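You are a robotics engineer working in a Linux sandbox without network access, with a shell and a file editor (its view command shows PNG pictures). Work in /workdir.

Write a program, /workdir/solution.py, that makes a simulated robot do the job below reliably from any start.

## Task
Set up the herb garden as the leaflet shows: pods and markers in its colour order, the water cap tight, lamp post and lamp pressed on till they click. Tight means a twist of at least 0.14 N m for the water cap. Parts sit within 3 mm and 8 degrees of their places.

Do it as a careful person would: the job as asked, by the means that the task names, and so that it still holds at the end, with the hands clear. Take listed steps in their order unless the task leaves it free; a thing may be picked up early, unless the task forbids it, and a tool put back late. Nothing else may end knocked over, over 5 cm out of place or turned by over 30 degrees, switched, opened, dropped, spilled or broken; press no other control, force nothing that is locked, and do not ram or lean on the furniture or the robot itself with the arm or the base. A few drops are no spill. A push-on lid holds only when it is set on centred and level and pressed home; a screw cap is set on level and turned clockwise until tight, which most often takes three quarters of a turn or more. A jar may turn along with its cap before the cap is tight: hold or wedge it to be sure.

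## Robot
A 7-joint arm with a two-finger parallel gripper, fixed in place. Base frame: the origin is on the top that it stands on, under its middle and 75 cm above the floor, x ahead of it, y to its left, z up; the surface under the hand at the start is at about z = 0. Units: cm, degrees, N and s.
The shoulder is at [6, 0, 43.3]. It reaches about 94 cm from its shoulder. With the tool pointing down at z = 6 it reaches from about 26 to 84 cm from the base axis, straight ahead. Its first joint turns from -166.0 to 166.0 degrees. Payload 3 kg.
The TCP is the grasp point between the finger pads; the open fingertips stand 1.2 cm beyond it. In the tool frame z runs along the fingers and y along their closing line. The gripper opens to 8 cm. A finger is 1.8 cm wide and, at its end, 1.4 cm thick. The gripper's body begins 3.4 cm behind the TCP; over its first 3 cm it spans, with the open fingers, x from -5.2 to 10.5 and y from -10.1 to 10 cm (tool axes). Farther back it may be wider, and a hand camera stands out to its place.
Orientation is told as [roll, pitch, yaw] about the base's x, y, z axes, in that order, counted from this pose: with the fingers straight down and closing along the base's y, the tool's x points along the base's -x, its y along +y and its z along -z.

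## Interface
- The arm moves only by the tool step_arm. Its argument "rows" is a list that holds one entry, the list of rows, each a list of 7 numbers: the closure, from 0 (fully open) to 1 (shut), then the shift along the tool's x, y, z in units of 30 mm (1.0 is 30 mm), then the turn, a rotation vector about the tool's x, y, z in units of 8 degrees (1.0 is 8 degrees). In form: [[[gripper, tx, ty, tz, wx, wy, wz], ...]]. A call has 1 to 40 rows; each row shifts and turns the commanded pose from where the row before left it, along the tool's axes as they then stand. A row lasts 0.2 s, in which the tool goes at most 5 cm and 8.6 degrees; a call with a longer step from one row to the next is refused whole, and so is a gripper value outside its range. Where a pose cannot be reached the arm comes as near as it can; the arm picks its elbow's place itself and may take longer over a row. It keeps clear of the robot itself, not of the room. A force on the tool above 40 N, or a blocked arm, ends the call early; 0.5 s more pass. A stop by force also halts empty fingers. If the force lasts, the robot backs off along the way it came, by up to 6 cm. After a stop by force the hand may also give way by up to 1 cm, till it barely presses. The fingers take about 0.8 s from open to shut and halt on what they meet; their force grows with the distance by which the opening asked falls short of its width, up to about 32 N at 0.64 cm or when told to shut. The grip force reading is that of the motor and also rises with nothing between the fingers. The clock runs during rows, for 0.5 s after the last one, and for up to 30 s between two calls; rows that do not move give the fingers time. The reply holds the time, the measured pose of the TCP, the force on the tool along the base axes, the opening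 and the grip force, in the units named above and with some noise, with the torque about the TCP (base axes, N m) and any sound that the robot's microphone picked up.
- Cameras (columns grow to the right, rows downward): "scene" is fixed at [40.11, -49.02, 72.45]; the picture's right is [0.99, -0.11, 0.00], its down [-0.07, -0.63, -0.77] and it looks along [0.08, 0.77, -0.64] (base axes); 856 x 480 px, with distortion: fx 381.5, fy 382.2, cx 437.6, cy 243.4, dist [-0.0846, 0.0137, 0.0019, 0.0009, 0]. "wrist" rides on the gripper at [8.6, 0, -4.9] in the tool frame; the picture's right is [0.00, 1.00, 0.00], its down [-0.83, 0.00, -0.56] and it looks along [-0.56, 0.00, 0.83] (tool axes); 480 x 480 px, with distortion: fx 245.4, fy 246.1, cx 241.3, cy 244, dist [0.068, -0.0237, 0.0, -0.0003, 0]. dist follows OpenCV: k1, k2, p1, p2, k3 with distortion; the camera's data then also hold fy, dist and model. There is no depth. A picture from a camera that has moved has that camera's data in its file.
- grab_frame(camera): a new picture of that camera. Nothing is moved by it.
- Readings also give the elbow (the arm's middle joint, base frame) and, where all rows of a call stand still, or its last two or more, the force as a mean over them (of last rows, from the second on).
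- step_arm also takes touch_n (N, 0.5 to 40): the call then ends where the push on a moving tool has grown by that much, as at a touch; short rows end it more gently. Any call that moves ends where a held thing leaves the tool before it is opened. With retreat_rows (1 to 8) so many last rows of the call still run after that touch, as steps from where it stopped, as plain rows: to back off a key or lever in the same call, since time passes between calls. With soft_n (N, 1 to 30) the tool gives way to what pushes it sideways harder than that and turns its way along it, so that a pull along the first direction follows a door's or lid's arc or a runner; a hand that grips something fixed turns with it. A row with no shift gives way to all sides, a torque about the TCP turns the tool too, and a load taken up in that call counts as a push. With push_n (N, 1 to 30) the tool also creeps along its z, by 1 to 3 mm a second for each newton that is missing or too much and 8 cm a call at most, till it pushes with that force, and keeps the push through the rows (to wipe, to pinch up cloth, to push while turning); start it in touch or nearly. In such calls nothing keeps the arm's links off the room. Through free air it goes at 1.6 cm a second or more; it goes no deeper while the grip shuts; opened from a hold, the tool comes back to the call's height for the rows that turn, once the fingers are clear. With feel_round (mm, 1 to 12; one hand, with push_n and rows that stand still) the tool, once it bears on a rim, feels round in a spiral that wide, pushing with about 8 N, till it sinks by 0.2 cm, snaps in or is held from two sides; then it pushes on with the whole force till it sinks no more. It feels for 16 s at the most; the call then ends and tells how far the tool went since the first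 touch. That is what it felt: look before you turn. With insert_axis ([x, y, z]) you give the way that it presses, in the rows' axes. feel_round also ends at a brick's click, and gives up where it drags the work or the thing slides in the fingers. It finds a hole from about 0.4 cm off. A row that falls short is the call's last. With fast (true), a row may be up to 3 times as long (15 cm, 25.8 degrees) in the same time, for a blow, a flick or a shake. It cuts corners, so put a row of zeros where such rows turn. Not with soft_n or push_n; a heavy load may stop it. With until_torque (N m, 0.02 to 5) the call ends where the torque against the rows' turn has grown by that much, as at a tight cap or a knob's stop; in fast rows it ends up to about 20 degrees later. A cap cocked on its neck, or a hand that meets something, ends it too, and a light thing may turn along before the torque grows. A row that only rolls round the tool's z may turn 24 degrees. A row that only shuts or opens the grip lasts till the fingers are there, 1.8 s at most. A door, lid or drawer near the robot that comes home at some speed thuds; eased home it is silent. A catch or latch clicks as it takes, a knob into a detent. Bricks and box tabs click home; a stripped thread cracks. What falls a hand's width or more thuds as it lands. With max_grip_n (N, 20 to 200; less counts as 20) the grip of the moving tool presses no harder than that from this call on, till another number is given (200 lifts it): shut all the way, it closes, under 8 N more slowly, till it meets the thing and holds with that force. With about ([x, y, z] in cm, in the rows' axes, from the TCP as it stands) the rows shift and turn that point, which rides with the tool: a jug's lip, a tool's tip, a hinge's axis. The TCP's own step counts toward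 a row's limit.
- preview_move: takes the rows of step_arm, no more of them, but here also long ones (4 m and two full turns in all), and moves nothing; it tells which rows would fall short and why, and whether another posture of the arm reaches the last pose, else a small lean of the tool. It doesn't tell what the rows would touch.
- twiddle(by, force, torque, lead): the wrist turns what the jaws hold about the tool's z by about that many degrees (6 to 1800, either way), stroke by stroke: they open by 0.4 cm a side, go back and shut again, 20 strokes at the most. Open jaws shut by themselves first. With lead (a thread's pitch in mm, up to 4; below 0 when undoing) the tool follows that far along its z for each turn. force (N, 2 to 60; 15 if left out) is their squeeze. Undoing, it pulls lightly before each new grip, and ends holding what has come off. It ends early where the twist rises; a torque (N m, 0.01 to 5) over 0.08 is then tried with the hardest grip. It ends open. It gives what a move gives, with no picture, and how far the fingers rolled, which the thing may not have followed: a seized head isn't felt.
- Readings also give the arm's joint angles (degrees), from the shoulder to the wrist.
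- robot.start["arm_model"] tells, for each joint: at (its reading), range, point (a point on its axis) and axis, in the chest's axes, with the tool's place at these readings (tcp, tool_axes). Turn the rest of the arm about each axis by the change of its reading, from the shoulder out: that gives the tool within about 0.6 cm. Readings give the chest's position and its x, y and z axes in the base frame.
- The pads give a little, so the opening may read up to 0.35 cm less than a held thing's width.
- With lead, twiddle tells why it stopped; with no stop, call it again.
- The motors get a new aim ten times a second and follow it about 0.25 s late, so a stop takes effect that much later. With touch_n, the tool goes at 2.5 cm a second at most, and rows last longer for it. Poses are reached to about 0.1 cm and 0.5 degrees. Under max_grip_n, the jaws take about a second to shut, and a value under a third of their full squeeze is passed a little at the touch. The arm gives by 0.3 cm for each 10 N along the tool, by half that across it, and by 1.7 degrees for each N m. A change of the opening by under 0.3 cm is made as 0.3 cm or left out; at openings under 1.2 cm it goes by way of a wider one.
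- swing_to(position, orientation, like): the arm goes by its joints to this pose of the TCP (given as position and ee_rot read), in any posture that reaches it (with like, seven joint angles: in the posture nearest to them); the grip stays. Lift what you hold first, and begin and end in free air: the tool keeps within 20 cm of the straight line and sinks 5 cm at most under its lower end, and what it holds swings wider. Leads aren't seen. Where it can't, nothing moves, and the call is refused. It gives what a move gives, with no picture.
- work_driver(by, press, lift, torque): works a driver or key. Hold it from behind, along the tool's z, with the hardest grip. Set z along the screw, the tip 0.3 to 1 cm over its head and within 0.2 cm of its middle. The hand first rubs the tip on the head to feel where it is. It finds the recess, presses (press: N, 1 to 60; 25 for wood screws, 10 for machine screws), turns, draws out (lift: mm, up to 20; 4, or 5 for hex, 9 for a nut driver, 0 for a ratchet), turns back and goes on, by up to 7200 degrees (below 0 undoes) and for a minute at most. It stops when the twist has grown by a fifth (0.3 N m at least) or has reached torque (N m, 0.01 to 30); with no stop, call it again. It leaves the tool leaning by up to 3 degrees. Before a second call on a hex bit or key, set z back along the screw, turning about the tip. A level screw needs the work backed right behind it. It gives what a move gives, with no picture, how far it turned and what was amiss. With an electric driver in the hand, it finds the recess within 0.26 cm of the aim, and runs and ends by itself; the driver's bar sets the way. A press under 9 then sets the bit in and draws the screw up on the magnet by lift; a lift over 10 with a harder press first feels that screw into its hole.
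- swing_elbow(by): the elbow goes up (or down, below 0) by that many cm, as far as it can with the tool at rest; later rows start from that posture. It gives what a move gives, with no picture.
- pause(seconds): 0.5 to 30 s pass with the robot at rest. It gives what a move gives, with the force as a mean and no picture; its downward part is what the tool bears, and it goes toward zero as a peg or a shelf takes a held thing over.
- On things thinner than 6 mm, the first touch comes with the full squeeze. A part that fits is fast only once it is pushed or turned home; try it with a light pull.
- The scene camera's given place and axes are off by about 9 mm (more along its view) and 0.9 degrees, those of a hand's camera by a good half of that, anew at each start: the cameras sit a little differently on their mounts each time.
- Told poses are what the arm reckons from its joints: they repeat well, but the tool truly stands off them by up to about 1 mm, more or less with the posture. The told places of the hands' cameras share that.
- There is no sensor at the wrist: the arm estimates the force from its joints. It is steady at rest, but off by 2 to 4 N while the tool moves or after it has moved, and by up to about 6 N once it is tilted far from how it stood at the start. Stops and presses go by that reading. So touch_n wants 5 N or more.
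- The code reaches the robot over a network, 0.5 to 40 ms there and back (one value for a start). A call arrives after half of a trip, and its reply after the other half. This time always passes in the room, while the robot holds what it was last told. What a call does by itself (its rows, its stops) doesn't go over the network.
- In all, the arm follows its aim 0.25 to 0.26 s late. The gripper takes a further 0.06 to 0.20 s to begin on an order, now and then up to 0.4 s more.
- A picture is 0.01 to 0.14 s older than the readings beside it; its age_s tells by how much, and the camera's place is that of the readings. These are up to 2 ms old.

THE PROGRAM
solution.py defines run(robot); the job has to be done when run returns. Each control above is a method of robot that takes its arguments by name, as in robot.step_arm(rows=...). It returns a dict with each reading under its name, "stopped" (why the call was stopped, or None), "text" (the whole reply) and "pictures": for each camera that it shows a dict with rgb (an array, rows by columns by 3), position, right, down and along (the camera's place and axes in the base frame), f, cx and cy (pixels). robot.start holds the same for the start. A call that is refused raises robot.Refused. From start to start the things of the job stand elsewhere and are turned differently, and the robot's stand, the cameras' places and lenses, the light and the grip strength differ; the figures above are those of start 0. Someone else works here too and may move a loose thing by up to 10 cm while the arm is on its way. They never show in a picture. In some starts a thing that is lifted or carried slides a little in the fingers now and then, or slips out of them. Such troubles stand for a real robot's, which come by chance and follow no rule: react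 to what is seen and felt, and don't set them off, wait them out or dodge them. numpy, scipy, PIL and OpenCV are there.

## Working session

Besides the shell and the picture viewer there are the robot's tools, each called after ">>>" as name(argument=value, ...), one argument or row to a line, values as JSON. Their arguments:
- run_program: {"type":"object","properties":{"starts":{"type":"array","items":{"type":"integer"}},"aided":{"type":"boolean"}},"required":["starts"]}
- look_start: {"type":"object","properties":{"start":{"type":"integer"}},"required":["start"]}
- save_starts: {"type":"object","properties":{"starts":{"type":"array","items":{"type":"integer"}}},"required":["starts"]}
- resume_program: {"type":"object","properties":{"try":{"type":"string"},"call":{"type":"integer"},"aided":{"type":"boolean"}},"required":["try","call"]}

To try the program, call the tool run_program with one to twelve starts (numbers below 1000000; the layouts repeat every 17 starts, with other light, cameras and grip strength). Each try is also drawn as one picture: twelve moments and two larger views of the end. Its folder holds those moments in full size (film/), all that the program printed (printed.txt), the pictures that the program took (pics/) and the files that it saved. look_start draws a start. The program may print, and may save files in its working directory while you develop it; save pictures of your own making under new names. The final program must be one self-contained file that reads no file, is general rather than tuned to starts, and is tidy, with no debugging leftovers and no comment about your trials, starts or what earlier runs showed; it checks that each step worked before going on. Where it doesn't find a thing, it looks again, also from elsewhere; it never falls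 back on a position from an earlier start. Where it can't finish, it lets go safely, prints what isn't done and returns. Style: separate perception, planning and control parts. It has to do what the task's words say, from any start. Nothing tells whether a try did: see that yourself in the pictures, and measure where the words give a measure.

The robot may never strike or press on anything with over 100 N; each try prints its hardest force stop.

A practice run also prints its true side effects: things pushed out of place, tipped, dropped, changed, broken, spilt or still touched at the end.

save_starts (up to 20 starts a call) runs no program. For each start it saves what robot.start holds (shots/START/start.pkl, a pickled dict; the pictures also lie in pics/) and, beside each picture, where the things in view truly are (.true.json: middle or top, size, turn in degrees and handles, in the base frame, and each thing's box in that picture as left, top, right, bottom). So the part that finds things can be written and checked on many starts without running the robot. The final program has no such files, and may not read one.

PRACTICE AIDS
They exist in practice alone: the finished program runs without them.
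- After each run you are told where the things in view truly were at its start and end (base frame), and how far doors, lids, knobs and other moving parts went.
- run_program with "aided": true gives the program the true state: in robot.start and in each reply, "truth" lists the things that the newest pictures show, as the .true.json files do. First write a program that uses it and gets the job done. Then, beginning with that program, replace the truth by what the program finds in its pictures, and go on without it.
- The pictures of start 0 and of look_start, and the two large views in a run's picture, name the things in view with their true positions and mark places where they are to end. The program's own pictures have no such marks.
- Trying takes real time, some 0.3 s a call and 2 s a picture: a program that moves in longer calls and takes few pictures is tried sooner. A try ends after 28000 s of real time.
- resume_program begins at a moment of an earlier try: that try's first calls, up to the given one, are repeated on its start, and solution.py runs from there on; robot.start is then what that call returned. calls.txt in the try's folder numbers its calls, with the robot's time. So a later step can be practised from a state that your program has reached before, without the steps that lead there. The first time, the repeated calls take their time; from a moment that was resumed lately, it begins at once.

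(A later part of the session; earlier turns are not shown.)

```bash
cd /workdir && ls && wc -l src/* && cat build.sh && cat ex/none.py ex/skip.py
```

```text
__pycache__
build.sh
data.py
dev_run.py
dev_world.py
ed.py
ex
ex2.py
ex3.py
ex4.py
ex5.py
ex_base.py
fit0.py
kin.py
lg.py
lib.py
lm.py
lo.sh
mont.py
olib.py
pics
pv.py
pv.sh
runs
shots
show.sh
solution.py
src
start0
sv.sh
tmp
    15 src/00_head.py
   206 src/10_geometry.py
   138 src/20_robot_model.py
   256 src/30_kit.py
   500 src/40_perception.py
   530 src/50_planning.py
   341 src/60_control.py
   432 src/70_job.py
  2418 total
#!/bin/bash
# build.sh [dev script]: solution.py from src (plus the development helpers)
cd /workdir
if [ -z "$1" ]; then cat src/[0-9]*.py | grep -v '#dev$' > solution.py; else cat src/[0-9]*.py dev_world.py dev_run.py "$@" > solution.py; fi
python3 -m py_compile solution.py && wc -l solution.py
_survey=Lookout.survey
def _skip(self):
    _survey(self); sc=self.scene
    for step in sc.steps[:SKIP]:
        for seat in step: sc.holders+=seat.filled().solids()
    sc.steps=sc.steps[SKIP:]
Lookout.survey=_skip
SKIP=3; MOST_TROUBLES=6; signal.alarm(2200)
```

```bash
cd /workdir && cat src/00_head.py src/10_geometry.py src/20_robot_model.py src/30_kit.py
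```

```text
"""Sets up the herb garden: net pots, pods, domes, markers, float gauge, water cap, lamp post, lamp.

Parts of this file: geometry, the robot's model, the kit's model, perception, planning, control, the job.
Lengths are in cm and angles in degrees; poses are in the robot's base frame unless said otherwise.
"""
import collections
import functools
import itertools
import warnings
from dataclasses import dataclass, field, replace

import cv2
import numpy as np
from scipy.spatial.transform import Rotation


# ======================================================================================
# Geometry
# ======================================================================================

X, Y, Z = np.eye(3)


def unit(v):
    v = np.asarray(v, float)
    return v / np.maximum(np.linalg.norm(v, axis=-1, keepdims=True), 1e-12)


def about(axis, degrees):
    """Rotation matrices about the coordinate axis 0, 1 or 2."""
    a = np.radians(np.asarray(degrees, float))
    i, j = (axis + 1) % 3, (axis + 2) % 3
    R = np.zeros(a.shape + (3, 3))
    R[..., axis, axis] = 1
    R[..., i, i] = R[..., j, j] = np.cos(a)
    R[..., j, i] = np.sin(a)
    R[..., i, j] = -np.sin(a)
    return R


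def turn(vector):
    """Rotation matrix of a rotation vector in degrees."""
    return Rotation.from_rotvec(np.radians(vector)).as_matrix()


def turn_of(R):
    return np.degrees(Rotation.from_matrix(R).as_rotvec())


def angle_between(a, b):
    return np.degrees(np.arccos(np.clip(np.dot(unit(a), unit(b)), -1, 1)))


def turn_onto(a, b):
    """The shortest rotation that takes the direction a to the direction b."""
    axis = np.cross(a, b)
    if np.linalg.norm(axis) < 1e-9:
        axis = np.cross(a, X if abs(unit(a)[0]) < 0.9 else Y)
    return turn(unit(axis) * angle_between(a, b))


class Pose:
    def __init__(self, p=(0, 0, 0), R=None):
        self.p = np.array(p, float)
        self.R = np.eye(3) if R is None else np.array(R, float)

    def __mul__(self, other):
        return Pose(self.p + self.R @ other.p, self.R @ other.R)

    def __call__(self, points):
        return np.asarray(points, float) @ self.R.T + self.p

    def inv(self):
        return Pose(-self.R.T @ self.p, self.R.T)

    def moved(self, shift):
        return Pose(self.p + shift, self.R)

    def turned(self, R, centre=None):
        centre = self.p if centre is None else centre
        return Pose(centre + R @ (self.p - centre), R @ self.R)

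    def toward(self, other, share):
        return Pose(self.p + share * (other.p - self.p), turn(share * turn_of(other.R @ self.R.T)) @ self.R)

    def gap_to(self, other):
        return np.linalg.norm(other.p - self.p), np.linalg.norm(turn_of(self.R.T @ other.R))


@dataclass
class Solid:
    """A box, or a cylinder round its z, with half sizes and rounded edges."""
    pose: Pose
    half: np.ndarray
    round: bool = False
    fillet: float = 0.0

    def placed(self, pose):
        return Solid(pose * self.pose, self.half, self.round, self.fillet)

    def skin(self, step):
        hx, hy, hz = self.half
        if self.round:
            return self.pose(lathe_skin([(0, -hz), (hx, -hz), (hx, hz), (0, hz)], step))
        return self.pose(loft_skin([(-hx, hx, -hy, hy, -hz), (-hx, hx, -hy, hy, hz)], step))


def box(x0, x1, y0, y1, z0, z1, fillet=0.0):
    low, high = np.array([x0, y0, z0], float), np.array([x1, y1, z1], float)
    return Solid(Pose((low + high) / 2), (high - low) / 2, False, fillet)


def cylinder(radius, z0, z1, x=0.0, y=0.0):
    return Solid(Pose((x, y, (z0 + z1) / 2)), np.array([radius, radius, (z1 - z0) / 2]), True)


def spaced(a, b, step):
    a, b = np.asarray(a, float), np.asarray(b, float)
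    return np.linspace(a, b, int(np.ceil(np.max(np.abs(b - a)) / step - 1e-9)) + 1)


def loft_skin(sections, step):
    """Surface points of a body given by rectangles (x0, x1, y0, y1, z)."""
    layers = np.vstack([spaced(a, b, step) for a, b in zip(sections, sections[1:])])
    points = []
    for k, (x0, x1, y0, y1, z) in enumerate(layers):
        grid = np.stack(np.meshgrid(spaced(x0, x1, step), spaced(y0, y1, step), [z]), -1)[:, :, 0]
        if 0 < k < len(layers) - 1:
            grid = np.vstack([grid[0], grid[-1], grid[1:-1, 0], grid[1:-1, -1]])
        points.append(grid.reshape(-1, 3))
    return np.vstack(points)


def ring(radius, z, count):
    a = np.arange(count) * 2 * np.pi / count
    return np.c_[radius * np.cos(a), radius * np.sin(a), np.full(count, float(z))]


def lathe_skin(profile, step):
    """Surface points of a body turned from a profile of (radius, z)."""
    line = np.vstack([spaced(a, b, step) for a, b in zip(profile, profile[1:])])
    return np.vstack([ring(r, z, int(np.ceil(2 * np.pi * r / step)) + 1) for r, z in line])


class Cloud:
    """Surface points in small bunches, so that far bunches can be skipped."""

    def __init__(self, points, cell=2.6):
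        keys = np.unique(np.floor(points / cell), axis=0, return_inverse=True)[1].ravel()
        bunches = [points[keys == k] for k in range(keys.max() + 1)]
        size = 24
        bunches = [np.resize(b[i:i + size], (size, 3)) for b in bunches for i in range(0, len(b), size)]
        self.points = np.array(bunches)
        self.centres = (self.points.min(1) + self.points.max(1)) / 2
        self.radii = np.linalg.norm(self.points - self.centres[:, None], axis=2).max(1)
        self.middle = self.centres.mean(0)
        self.reach = (np.linalg.norm(self.centres - self.middle, axis=1) + self.radii).max()


class Obstacles:
    """Signed distances to a set of solids."""

    def __init__(self, solids):
        self.p = np.array([s.pose.p for s in solids]).reshape(-1, 3)
        self.R = np.array([s.pose.R for s in solids]).reshape(-1, 3, 3)
        self.fillet = np.array([s.fillet for s in solids], float)
        self.half = np.array([s.half for s in solids]).reshape(-1, 3) - self.fillet[:, None]
        self.round = np.array([s.round for s in solids], bool)

    def distance_to(self, index, points):
        """Distances of points[i, j] from the solid index[i]."""
        local = np.abs((points - self.p[index, None]) @ self.R[index])
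        rounds = self.round[index]
        local[rounds, :, 0] = np.hypot(local[rounds, :, 0], local[rounds, :, 1])
        local[rounds, :, 1] = 0
        local -= self.half[index, None]
        x, y, z = local[..., 0], local[..., 1], local[..., 2]
        outside = np.sqrt(np.maximum(x, 0) ** 2 + np.maximum(y, 0) ** 2 + np.maximum(z, 0) ** 2)
        return outside + np.minimum(np.maximum(np.maximum(x, y), z), 0) - self.fillet[index, None]

    def distances(self, points):
        """Distances (solids by points)."""
        return self.distance_to(np.arange(len(self.p)), np.reshape(points, (1, -1, 3)))

    def distance(self, points):
        points = np.asarray(points, float)
        return self.distances(points).min(0, initial=99.0).reshape(points.shape[:-1])

    def entry(self, eye, points, grow=0.0):
        """Where the rays from the eye through the points enter each solid (1 is at the point); infinite if they miss."""
        start, step = (eye - self.p)[:, None] @ self.R, (points - eye) @ self.R + 1e-9
        half = (self.half + self.fillet[:, None] + grow)[:, None]
        ends = (-half - start) / step, (half - start) / step
        near, far = np.minimum(*ends), np.maximum(*ends)
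        o, d, radius = start[self.round, :, :2], step[self.round, :, :2], half[self.round, :, 0]
        a, b = (d * d).sum(2), (o * d).sum(2)
        root = np.sqrt(np.maximum(b * b - a * ((o * o).sum(2) - radius ** 2), 0))
        near[self.round, :, 0], far[self.round, :, 0] = (-b - root) / a, (-b + root) / a
        near = np.maximum(np.maximum(near[..., 0], near[..., 1]), np.maximum(near[..., 2], 0))
        return np.where(near < np.minimum(np.minimum(far[..., 0], far[..., 1]), far[..., 2]), near, np.inf)

    def clearance(self, cloud, p, R, cap):
        """The least distance of a cloud at each of the poses (p, R); at most cap."""
        least = np.full(len(p), float(cap))
        for start in range(0, len(p), 64):
            pp, RR = p[start:start + 64], R[start:start + 64]
            solid, pose = np.nonzero(self.distances(pp + RR @ cloud.middle) < cloud.reach + cap)
            RT = RR.transpose(0, 2, 1)
            rough = self.distance_to(solid, (cloud.centres @ RT + pp[:, None])[pose])
            np.minimum.at(least, start + pose, (rough + cloud.radii).min(1, initial=cap))
            pair, bunch = np.nonzero((rough - cloud.radii < least[start + pose, None])
                                     & (least[start + pose, None] > 0))
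            solid, pose = solid[pair], pose[pair]
            fine = self.distance_to(solid, cloud.points[bunch] @ RT[pose] + pp[pose, None])
            np.minimum.at(least, start + pose, fine.min(1, initial=cap))
        return least


def stacked(poses):
    return np.array([t.p for t in poses]).reshape(-1, 3), np.array([t.R for t in poses]).reshape(-1, 3, 3)


# ======================================================================================
# The robot's model: kinematics and shape
# ======================================================================================

DOWN = np.diag([-1.0, 1.0, -1.0])           # the tool's axes at orientation [0, 0, 0]
SHOULDER = np.array([6.0, 0.0, 43.3])
UPPER_ARM = np.array([8.25, 0.0, 31.6])
FOREARM = np.array([-8.25, 0.0, 38.4])
WRIST = np.array([-8.8, 0.0, 20.7])
JOINT_RANGE = np.array([[-164, 164], [-99, 99], [-164, 164], [6, 174], [-164, 164], [-33, 179], [-209, 119.0]])
CAMERA = Pose((8.6, 0, -4.9), np.array([[0, 1, 0], [-0.826, 0, -0.5636], [-0.5636, 0, 0.826]]).T)
PAD_MIDDLE, PAD_HALF, TIP = 0.4, 0.8, 1.2   # along the tool's z
FULL_OPENING = 8.0
STAND = [box(-22, 14.7, -13.1, 21.8, 6.6, 10.3), cylinder(10, 0, 7, 4, 0), box(-10, 7, -10, 10, 10, 14),
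         cylinder(7.1, 10, 50, 6, 0), cylinder(3.6, 10, 120, -18.5, 14.5)]

FOREARM_BALLS = np.array([[0, 0, -33, 7], [0, 0, -26, 6.5], [0, 0, -20, 6.3], [0, 4, -16, 5.5],
                          [0, 8, -11, 4.5], [0, 8, -5, 4.7], [0, 7, 0, 5.5]])
WRIST_BALLS = np.array([[0, -1, 0, 5.8], [-4.4, 0, 0, 5.5], [-8.8, 0, -3.5, 5.3]])
# Points of the hand (tool frame), and how far the arm's own control keeps them from its first axis.
KEPT_OFF = np.array([[8.7, 0, -5.9, 11.9], [-4.1, 0, -6.2, 11.15], [0, 7.5, -6.5, 11.5], [0, -7.5, -6.5, 11.5],
                     [0, 0, -6.5, 11.5], [0, 0, -13, 12.5], [0, -6, -12.5, 11.5]])


def link_frames(q):
    """The links' axes, the elbow, the wrist and the TCP at the joint angles q (rows of seven)."""
    q = np.asarray(q, float)
    R = [about(2, q[..., 0])]
    for k in range(1, 7):
        R.append(R[-1] @ about(1 if k % 2 else 2, q[..., k]))
    elbow = SHOULDER + R[2] @ UPPER_ARM
    wrist = elbow + R[3] @ FOREARM
    return R, elbow, wrist, wrist + R[5] @ WRIST


def tool_at(q):
    R, _, _, tcp = link_frames(q)
    return Pose(tcp, R[6])


def tool_pose(p, yaw, pitch):
    """The tool with its camera on the side opposite to the yaw, and raised by the pitch."""
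    return Pose(p, about(2, yaw) @ about(1, pitch) @ DOWN)


def solve_postures(p, R, step):
    """The joint angles that reach the poses (p, R), sampled along the last joint; and the pose of each."""
    samples = np.arange(JOINT_RANGE[6, 0] + 1, JOINT_RANGE[6, 1], step)
    index, q7 = np.repeat(np.arange(len(p)), len(samples)), np.tile(samples, len(p))
    R6 = R[index] @ about(2, -q7)
    reach = p[index] - R6 @ WRIST - SHOULDER
    a, b = np.linalg.norm(UPPER_ARM), np.linalg.norm(FOREARM)
    bend = ((reach ** 2).sum(1) - a * a - b * b) / (2 * a * b)
    q4 = np.degrees(np.arccos(np.clip(bend, -1, 1)) + np.arctan2(UPPER_ARM[0], UPPER_ARM[2])
                    - np.arctan2(FOREARM[0], FOREARM[2]))
    in4 = UPPER_ARM @ about(1, q4) + FOREARM
    in6 = np.einsum('nij,ni->nj', R6, reach)
    slant = in4[:, 2] / np.hypot(in6[:, 0], in6[:, 2])
    solvable = (abs(bend) < 1) & (abs(slant) < 1)
    index, q4, q7, R6, reach, in4, in6, slant = (v[solvable] for v in (index, q4, q7, R6, reach, in4, in6, slant))
    found = []
    for flip in (1, -1):
        q6 = np.degrees(flip * np.arccos(slant) - np.arctan2(in6[:, 0], in6[:, 2]))
        q6 = (q6 + 107) % 360 - 107
        R5 = R6 @ about(1, -q6)
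        in5 = np.einsum('nij,ni->nj', R5, reach) * np.sign(in4[:, :1])
        q5 = np.degrees(np.arctan2(-in5[:, 1], in5[:, 0]))
        R3 = R5 @ about(2, -q5) @ about(1, -q4)
        for lean in (1, -1):
            q1 = np.degrees(np.arctan2(lean * R3[:, 1, 2], lean * R3[:, 0, 2]))
            q2 = lean * np.degrees(np.arccos(np.clip(R3[:, 2, 2], -1, 1)))
            q3 = np.degrees(np.arctan2(lean * R3[:, 2, 1], -lean * R3[:, 2, 0]))
            found.append(np.c_[q1, q2, q3, q4, q5, q6, q7])
    found = np.vstack(found)
    inside = joint_room(found) > 0
    return found[inside], np.tile(index, 4)[inside]


def postures(tool, step=4.0):
    return solve_postures(tool.p[None], tool.R[None], step)[0]


def family_of(q):
    """0 for the usual wrist, 1 or 2 for one that is turned over either way, -1 for one near the singularity between."""
    roll, bend = q[..., 4], q[..., 5]
    usual = abs(roll) < 62 + 1.3 * np.clip(bend, 0, 45)
    return np.where(usual, 0, np.where(roll > 122, 1, np.where(roll < -122, 2, -1)))


def joint_room(q):
    return np.minimum(q - JOINT_RANGE[:, 0], JOINT_RANGE[:, 1] - q).min(-1)


def arm_balls(q):
    """Centres (postures by balls) and radii of balls that enclose the forearm and the wrist."""
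    R, _, wrist, _ = link_frames(q)
    centres = [balls[:, :3] @ R[k].transpose(0, 2, 1) + wrist[:, None]
               for k, balls in ((4, FOREARM_BALLS), (5, WRIST_BALLS))]
    return np.concatenate(centres, 1), np.r_[FOREARM_BALLS[:, 3], WRIST_BALLS[:, 3]]


def off_axis(points):
    return np.hypot(points[..., 0] - SHOULDER[0], points[..., 1] - SHOULDER[1])


def body_room(p, R):
    """How much nearer to the robot's body the hand may come at the poses (p, R)."""
    return (off_axis(KEPT_OFF[:, :3] @ R.transpose(0, 2, 1) + p[:, None]) - KEPT_OFF[:, 3]).min(1)


def hand_skin(step):
    camera = Solid(Pose((8.65, 0, -5.95), CAMERA.R), np.array([1.35, 1.35, 1.35]))
    stalk = Solid(Pose((4.9, 0, -7.7), about(1, -22)), np.array([2.7, 0.6, 0.6]))
    return np.vstack([
        loft_skin([(-1.9, 1.9, -9.5, 9.5, -3.4), (-2.15, 2.15, -10.1, 10.1, -5), (-2.8, 2.8, -10.3, 10.1, -10.3)], step),
        box(-5.2, -2.5, -1.5, 1.5, -8.0, -4.5).skin(step), camera.skin(step), stalk.skin(step),
        lathe_skin([(3.2, -9), (3.2, -10), (4.4, -11.2), (4.4, -15.5)], step),
        lathe_skin([(4.8, -16), (5.0, -22)], 2 * step),
        box(-3.2, 3.2, -9.3, -3, -15, -10.5).skin(1.5 * step), box(-1, 1, 4, 10, -11.8, -10).skin(step)])


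def finger_skin(opening, step=0.3):
    y = opening / 2
    finger = loft_skin([(-0.9, 0.9, y, y + 1.4, TIP), (-0.9, 0.9, y, y + 1.4, -0.5),
                        (-1.05, 1.05, y + 0.7, y + 2.5, -2.2), (-1.2, 1.2, y + 1.0, y + 2.5, -3.4)], step)
    return np.vstack([finger, finger * [1, -1, 1]])


def hand_solids(opening):
    """What of the hand stands in the camera's way."""
    y = opening / 2
    finger = [(-0.9, 0.9, y, y + 1.4, -0.9, TIP), (-1.05, 1.05, y + 0.3, y + 2.0, -1.9, -0.5), (-1.2, 1.2, y + 0.7, y + 2.5, -3.4, -1.6)]
    return [box(x0, x1, *sorted((side * y0, side * y1)), z0, z1) for x0, x1, y0, y1, z0, z1 in finger
            for side in (1, -1)] + [box(-2.1, 2.1, -10, 10, -10, -3.3)]


HAND = Cloud(hand_skin(0.55))


# ======================================================================================
# The kit's model. A part's frame has its origin under its middle, z up and y along the trough.
# ======================================================================================

@dataclass
class Body:
    """A convex piece of a thing as the camera sees it: sections (radius, z) or (half x, half y, z)."""
    sections: list
    tint: str = ''              # none: the part's own colour
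    weight: float = 1.0         # how much its outline counts
    at: tuple = (0, 0, 0)
    lying: bool = True          # whether its outline shows when the thing lies on its side

    def __post_init__(self):
        table = np.array(self.sections, float)
        self.corners = self.at + np.vstack([
            ring(s[0], s[1], 48) if len(s) == 2 else s * np.array([[1, 1, 1], [-1, 1, 1], [-1, -1, 1], [1, -1, 1]])
            for s in table])
        low, high = self.corners.min(0), self.corners.max(0)
        self.solid = Solid(Pose((low + high) / 2), (high - low) / 2, table.shape[1] == 2)


class Looks:
    """How a thing looks: its bodies, of which the first is the most telling."""

    def __init__(self, bodies, colour=''):
        self.bodies = [replace(b, tint=b.tint or colour) for b in bodies]
        self.tint, self.anchor = self.bodies[0].tint, bodies[0].solid.pose.p
        self.corners = np.vstack([b.corners[::max(len(b.corners) // 16, 1)] for b in bodies])
        self.solids = Obstacles([b.solid for b in bodies])
        self.opaque = np.array([b.tint not in ('hole', 'glass') for b in self.bodies])

    def shows(self, k, eye, points):
        """Which points of a body's outline the other bodies neither hide nor blend with."""
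        others = self.opaque & (np.arange(len(self.bodies)) != k)
        if not others.any():
            return np.ones(len(points), bool)
        alike = np.array([b.tint == self.bodies[k].tint != 'any' for b in self.bodies])
        entry = self.solids.entry(eye, points, -0.03)
        return (entry[others] > 1).all(0) & np.isinf(entry[others & alike]).all(0)


@dataclass(eq=False)
class Kind:
    name: str
    solids: list
    holds: list                 # the solids that the pads may press on
    bodies: list
    tilts: list                 # the ways in which it can rest on a top, as rotation vectors
    holder: float = 0.0         # how deep it stands in the holder that it comes in
    pitches: tuple = tuple(range(-90, 91, 5))
    spare: float = 0.7          # room between each open pad and the part

    def __post_init__(self):
        self.round = all(s.round for s in self.solids)
        self.height = max(s.pose.p[2] + s.half[2] for s in self.solids)
        self.cloud = Cloud(np.vstack([s.skin(0.5) for s in self.solids]))


@functools.lru_cache(None)
def looks_of(kind, colour):
    return Looks(kind.bodies, colour)


POT = Kind('net pot', [cylinder(1.9, 0, 4.4), cylinder(2.6, 4.4, 5.8)], [1],
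           [Body([(2.58, 4.4), (2.58, 5.8)], 'black'), Body([(1.85, 0), (1.97, 4.4)], 'black', 0.6)],
           [0 * Y, 83 * Y, 180 * Y])
POD = Kind('pod', [cylinder(1.65, 0, 6.8)], [0],
           [Body([(1.61, 3.25), (1.61, 6.7), (1.5, 6.8)]), Body([(1.6, 0), (1.6, 3.25)], 'black', 0.2)],
           [0 * Y, 90 * Y, 180 * Y])
DOME = Kind('dome', [cylinder(2.2, 0, 4.4)], [0],
            [Body([(2.18, 4.12), (1.9, 4.4)], 'glass', lying=False),
             Body([(2.18, 0), (2.18, 4.12), (1.9, 4.4)], 'glass', 0.5)],
            [0 * Y, 90 * Y, 180 * Y])
MARKER = Kind('marker', [box(-0.22, 0.22, -0.65, 0.65, 0, 1.7), box(-0.3, 0.3, -1.8, 1.8, 1.7, 4.0)], [1],
              [Body([(0.27, 1.75, 1.72), (0.27, 1.75, 4.0)]), Body([(0.22, 0.65, 0), (0.22, 0.65, 1.7)], weight=0.3)],
              [90 * Y], holder=1.5, pitches=tuple(range(-90, 91, 5)) + (-23, 47, 49, 51, 53), spare=0.5)
GAUGE = Kind('float gauge', [cylinder(0.6, 0, 10)], [0], [Body([(0.59, 0), (0.59, 9.92)], 'orange')], [90 * Y], holder=2.4)
CAP = Kind('water cap', [cylinder(1.8, 0, 1.9)], [0], [Body([(1.76, 0.05), (1.76, 1.75), (1.7, 1.9)], 'blue')], [0 * Y, 90 * Y, 180 * Y])
POST = Kind('lamp post', [box(-0.75, 0.75, -1.25, 1.25, 0, 14.9), box(-0.5, 0.5, -1.0, 1.0, 14.9, 16.8)], [0],
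            [Body([(0.42, 0.87, 16.7), (0.42, 0.87, 16.8)], 'white', 0.5), Body([(0.48, 0.95, 14.9), (0.48, 0.95, 16.7)], 'any'),
             Body([(0.74, 1.22, 2.9), (0.74, 1.22, 14.9)], 'any'), Body([(0.5, 1.0, 0), (0.5, 1.0, 2.9)], 'any', 0.5)],
            [90 * Y, 90 * X], holder=2.4, pitches=tuple(range(-90, 91, 10)))
LAMP = Kind('lamp', [box(-2, 2, -14, 14, 0, 1.4), box(-2, 2, -2.45, 2.45, 0, 2.7)], [1],
            [Body([(1.96, 13.95, 1.2), (1.88, 13.9, 1.4)], 'white'), Body([(1.95, 13.95, 0.05), (1.96, 13.95, 1.2)], 'any', 0.2),
             Body([(1.9, 2.42, 1.4), (1.94, 2.42, 2.52), (1.84, 2.32, 2.7)], 'any', 0.6)],
            [0 * Y, 180 * Y, 90 * Y], pitches=tuple(range(-30, 46, 3)))
COLOURS = ('green', 'red', 'yellow', 'purple')
# What the kit holds; the parts that are easier to tell come first.
KIT = ([(CAP, '', 1), (GAUGE, '', 1)] + [(kind, colour, 1) for kind in (POD, MARKER) for colour in COLOURS]
       + [(LAMP, '', 1), (DOME, '', 4), (POST, '', 1), (POT, '', 4)])

# The trough's frame has its origin in the middle of its top.
TROUGH_HEIGHT = 7.6
HOLE_RADIUS = 2.02
HOLES = [np.array([-0.2, 14.8 - 7.2 * k, 0]) for k in range(4)]
SLOTS = [hole - 4.7 * X for hole in HOLES]
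SOCKET = np.array([4.6, 4.0, 0])
GAUGE_HOLE = np.array([4.0, -14.5, 0])
NECK = np.array([-2.4, -14.5, 1.3])
CAP_SINKS = 0.65            # as it is screwed on
LAMP_ON_POST = Pose(14.9 * Z)
TROUGH_SOLIDS = [box(-6.5, 6.5, -19, 19, -TROUGH_HEIGHT, 0, fillet=0.4), cylinder(1.4, 0, NECK[2], *NECK[:2])]
TROUGH_LOOKS = Looks([Body([(HOLE_RADIUS, 0)], at=hole) for hole in HOLES] + [Body([(0.27, 0.715, 0)], at=slot) for slot in SLOTS]
                     + [Body([(0.61, 1.1, 0)], at=SOCKET), Body([(0.62, 0)], at=GAUGE_HOLE), Body([(0.98, 0)], at=NECK)], 'hole')

# The board under the trough and the leaflet that leans behind it, in the trough's frame.
BOARD_TOP = 1.2
BOARD = box(-23.2, 28.8, -38, 38, -TROUGH_HEIGHT - BOARD_TOP, -TROUGH_HEIGHT)
LEAFLET_FACE = Pose((8.8, 0, -TROUGH_HEIGHT), about(1, 36))
LEAFLET = box(-0.5, 4, -21.3, 21.3, 0, 33).placed(LEAFLET_FACE)
AREA = np.array([[-2.0, 60.0], [-33.0, 68.0]])      # where things are looked for
ROOM = [box(-60, 90, -120, 120, -5, 0), box(64, 90, -120, 120, 0, 150), box(-10, 26, -90, -34.5, 0, 25)]


@dataclass(eq=False)
class Part:
    kind: Kind
    pose: Pose
    colour: str = ''
    depth: float = 0.0          # how deep it stands in a holder or in its place
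    facings: tuple = (0,)       # the turns in its seat with which it shows the side that it showed at first
    parkings: int = 0           # how often it has been set down at a station
    sure: bool = True           # False until a doubtful part has been looked at closely

    @property
    def looks(self):
        return looks_of(self.kind, self.colour)

    @property
    def middle(self):
        return self.pose(self.kind.height / 2 * Z)

    @property
    def upright(self):
        return self.pose.R[2, 2] > 0.9

    @property
    def standing(self):
        return abs(self.pose.R[2, 2]) > 0.99

    @property
    def racked(self):
        return self.kind is MARKER and self.depth == MARKER.holder

    @property
    def parked(self):
        """Whether it is a marker that stands in the filler neck, where it is free to turn and to lean."""
        return self.kind is MARKER and self.depth > MARKER.holder and self.pose.p[2] > BOARD_TOP + TROUGH_HEIGHT - 1

    def solids(self):
        return [s.placed(self.pose) for s in self.kind.solids]

    def holder(self):
        """The block in which it stands at first."""
        half_x, half_y = {MARKER: (1.5, 2.5), GAUGE: (1.7, 1.7), POST: (1.8, 2.3)}[self.kind]
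        return box(-half_x, half_x, -half_y, half_y, -0.2, self.depth).placed(self.pose)

    def __str__(self):
        return f'{self.colour} {self.kind.name}'.strip()


@dataclass(eq=False)
class Seat:
    """A place that a part is to take."""
    kind: Kind
    pose: Pose
    lead: float                 # how far the part goes in
    colour: str = ''
    part: Part = None
    tried: bool = False
    fast: bool = True           # False while it is still to be pressed or screwed home

    def filled(self):
        return Part(self.kind, self.pose, self.colour, self.lead)


def steps_of(trough, order):
    """The leaflet's steps, each a list of seats."""
    def at(place, depth):
        return trough * Pose(place - depth * Z)

    post = at(SOCKET, 2.9)
    return [[Seat(POT, at(hole, 4.4), 4.4) for hole in HOLES],
            [Seat(POD, at(hole, 4.0), 5.4, colour) for hole, colour in zip(HOLES, order)],
            [Seat(DOME, at(hole, -0.4), 2.4) for hole in HOLES],
            [Seat(MARKER, at(slot, 1.65), 1.65, colour) for slot, colour in zip(SLOTS, order)],
            [Seat(GAUGE, at(GAUGE_HOLE, 7.24), 7.24)],
            [Seat(CAP, at(NECK, 0.5), 0.5, fast=False)],
            [Seat(POST, post, 2.9, fast=False)],
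            [Seat(LAMP, post * LAMP_ON_POST, 1.9, fast=False)]]


@dataclass
class Scene:
    """All that is known of the room."""
    trough: Pose = None
    holders: list = field(default_factory=list)
    parts: list = field(default_factory=list)
    steps: list = field(default_factory=list)
    unseen: float = 26.0        # up to this height the work space counts as taken

    @property
    def seats(self):
        return [seat for step in self.steps for seat in step]

    def loose(self):
        return [part for part in self.parts if all(seat.part is not part for seat in self.seats)]

    def missing(self):
        counts = [(kind, colour, count - sum(p.kind is kind and p.colour == colour for p in self.parts))
                  for kind, colour, count in KIT]
        return [entry for entry in counts if entry[2] > 0]

    def neighbours(self, part):
        """The markers next to a marker in the rack; they leave a gap that is only as wide as a finger."""
        return [other for other in self.parts if other is not part and other.racked and part.racked
                and np.linalg.norm(other.middle - part.middle) < 5.8]

    def add(self, part):
        if not part.kind.round:
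            agreement = part.pose.R[:, 1] @ self.trough.R[:, 1] * part.upright
            part.facings = (0,) if agreement > 0.5 else (180,) if agreement < -0.5 else (0, 180)
        self.parts.append(part)
        if part.kind.holder and part.depth == part.kind.holder:
            self.holders.append(part.holder())

    def remove(self, part):
        self.parts.remove(part)
        for seat in self.seats:
            if seat.part is part:
                seat.part, seat.fast = None, part.kind not in (CAP, POST, LAMP)

    def move_trough(self, pose):
        """The trough has slid to that pose, with its seats and all that it carries."""
        change, self.trough = pose * self.trough.inv(), pose
        for thing in self.seats + [part for part in self.parts if part.depth not in (0, part.kind.holder)]:
            thing.pose = change * thing.pose

    def fixed(self):
        kit = [s.placed(self.trough) for s in TROUGH_SOLIDS + [BOARD, LEAFLET]] if self.trough else []
        return STAND + ROOM + kit + self.holders + [box(*AREA.ravel(), 0, self.unseen)] * (self.unseen > 0)

    def obstacles(self, without=None):
        return Obstacles(self.fixed() + [s for part in self.parts if part is not without for s in part.solids()])

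    def levels(self, xy, margin):
        """The heights of table, board and trough, and which of the places lie on each, give or take the margin."""
        points = np.c_[xy, np.full(len(xy), BOARD_TOP - 0.01)]
        on_board = abs(self.trough.inv()(points) - BOARD.pose.p)[:, :2] - BOARD.half[:2]
        on_trough = abs(self.trough.inv()(points))[:, :2] - TROUGH_SOLIDS[0].half[:2]
        on_board, on_trough = on_board.max(1), on_trough.max(1)
        return [(0.0, on_board > -margin), (BOARD_TOP, (on_board < margin) & (on_trough > -margin)),
                (BOARD_TOP + TROUGH_HEIGHT, on_trough < margin)]
```

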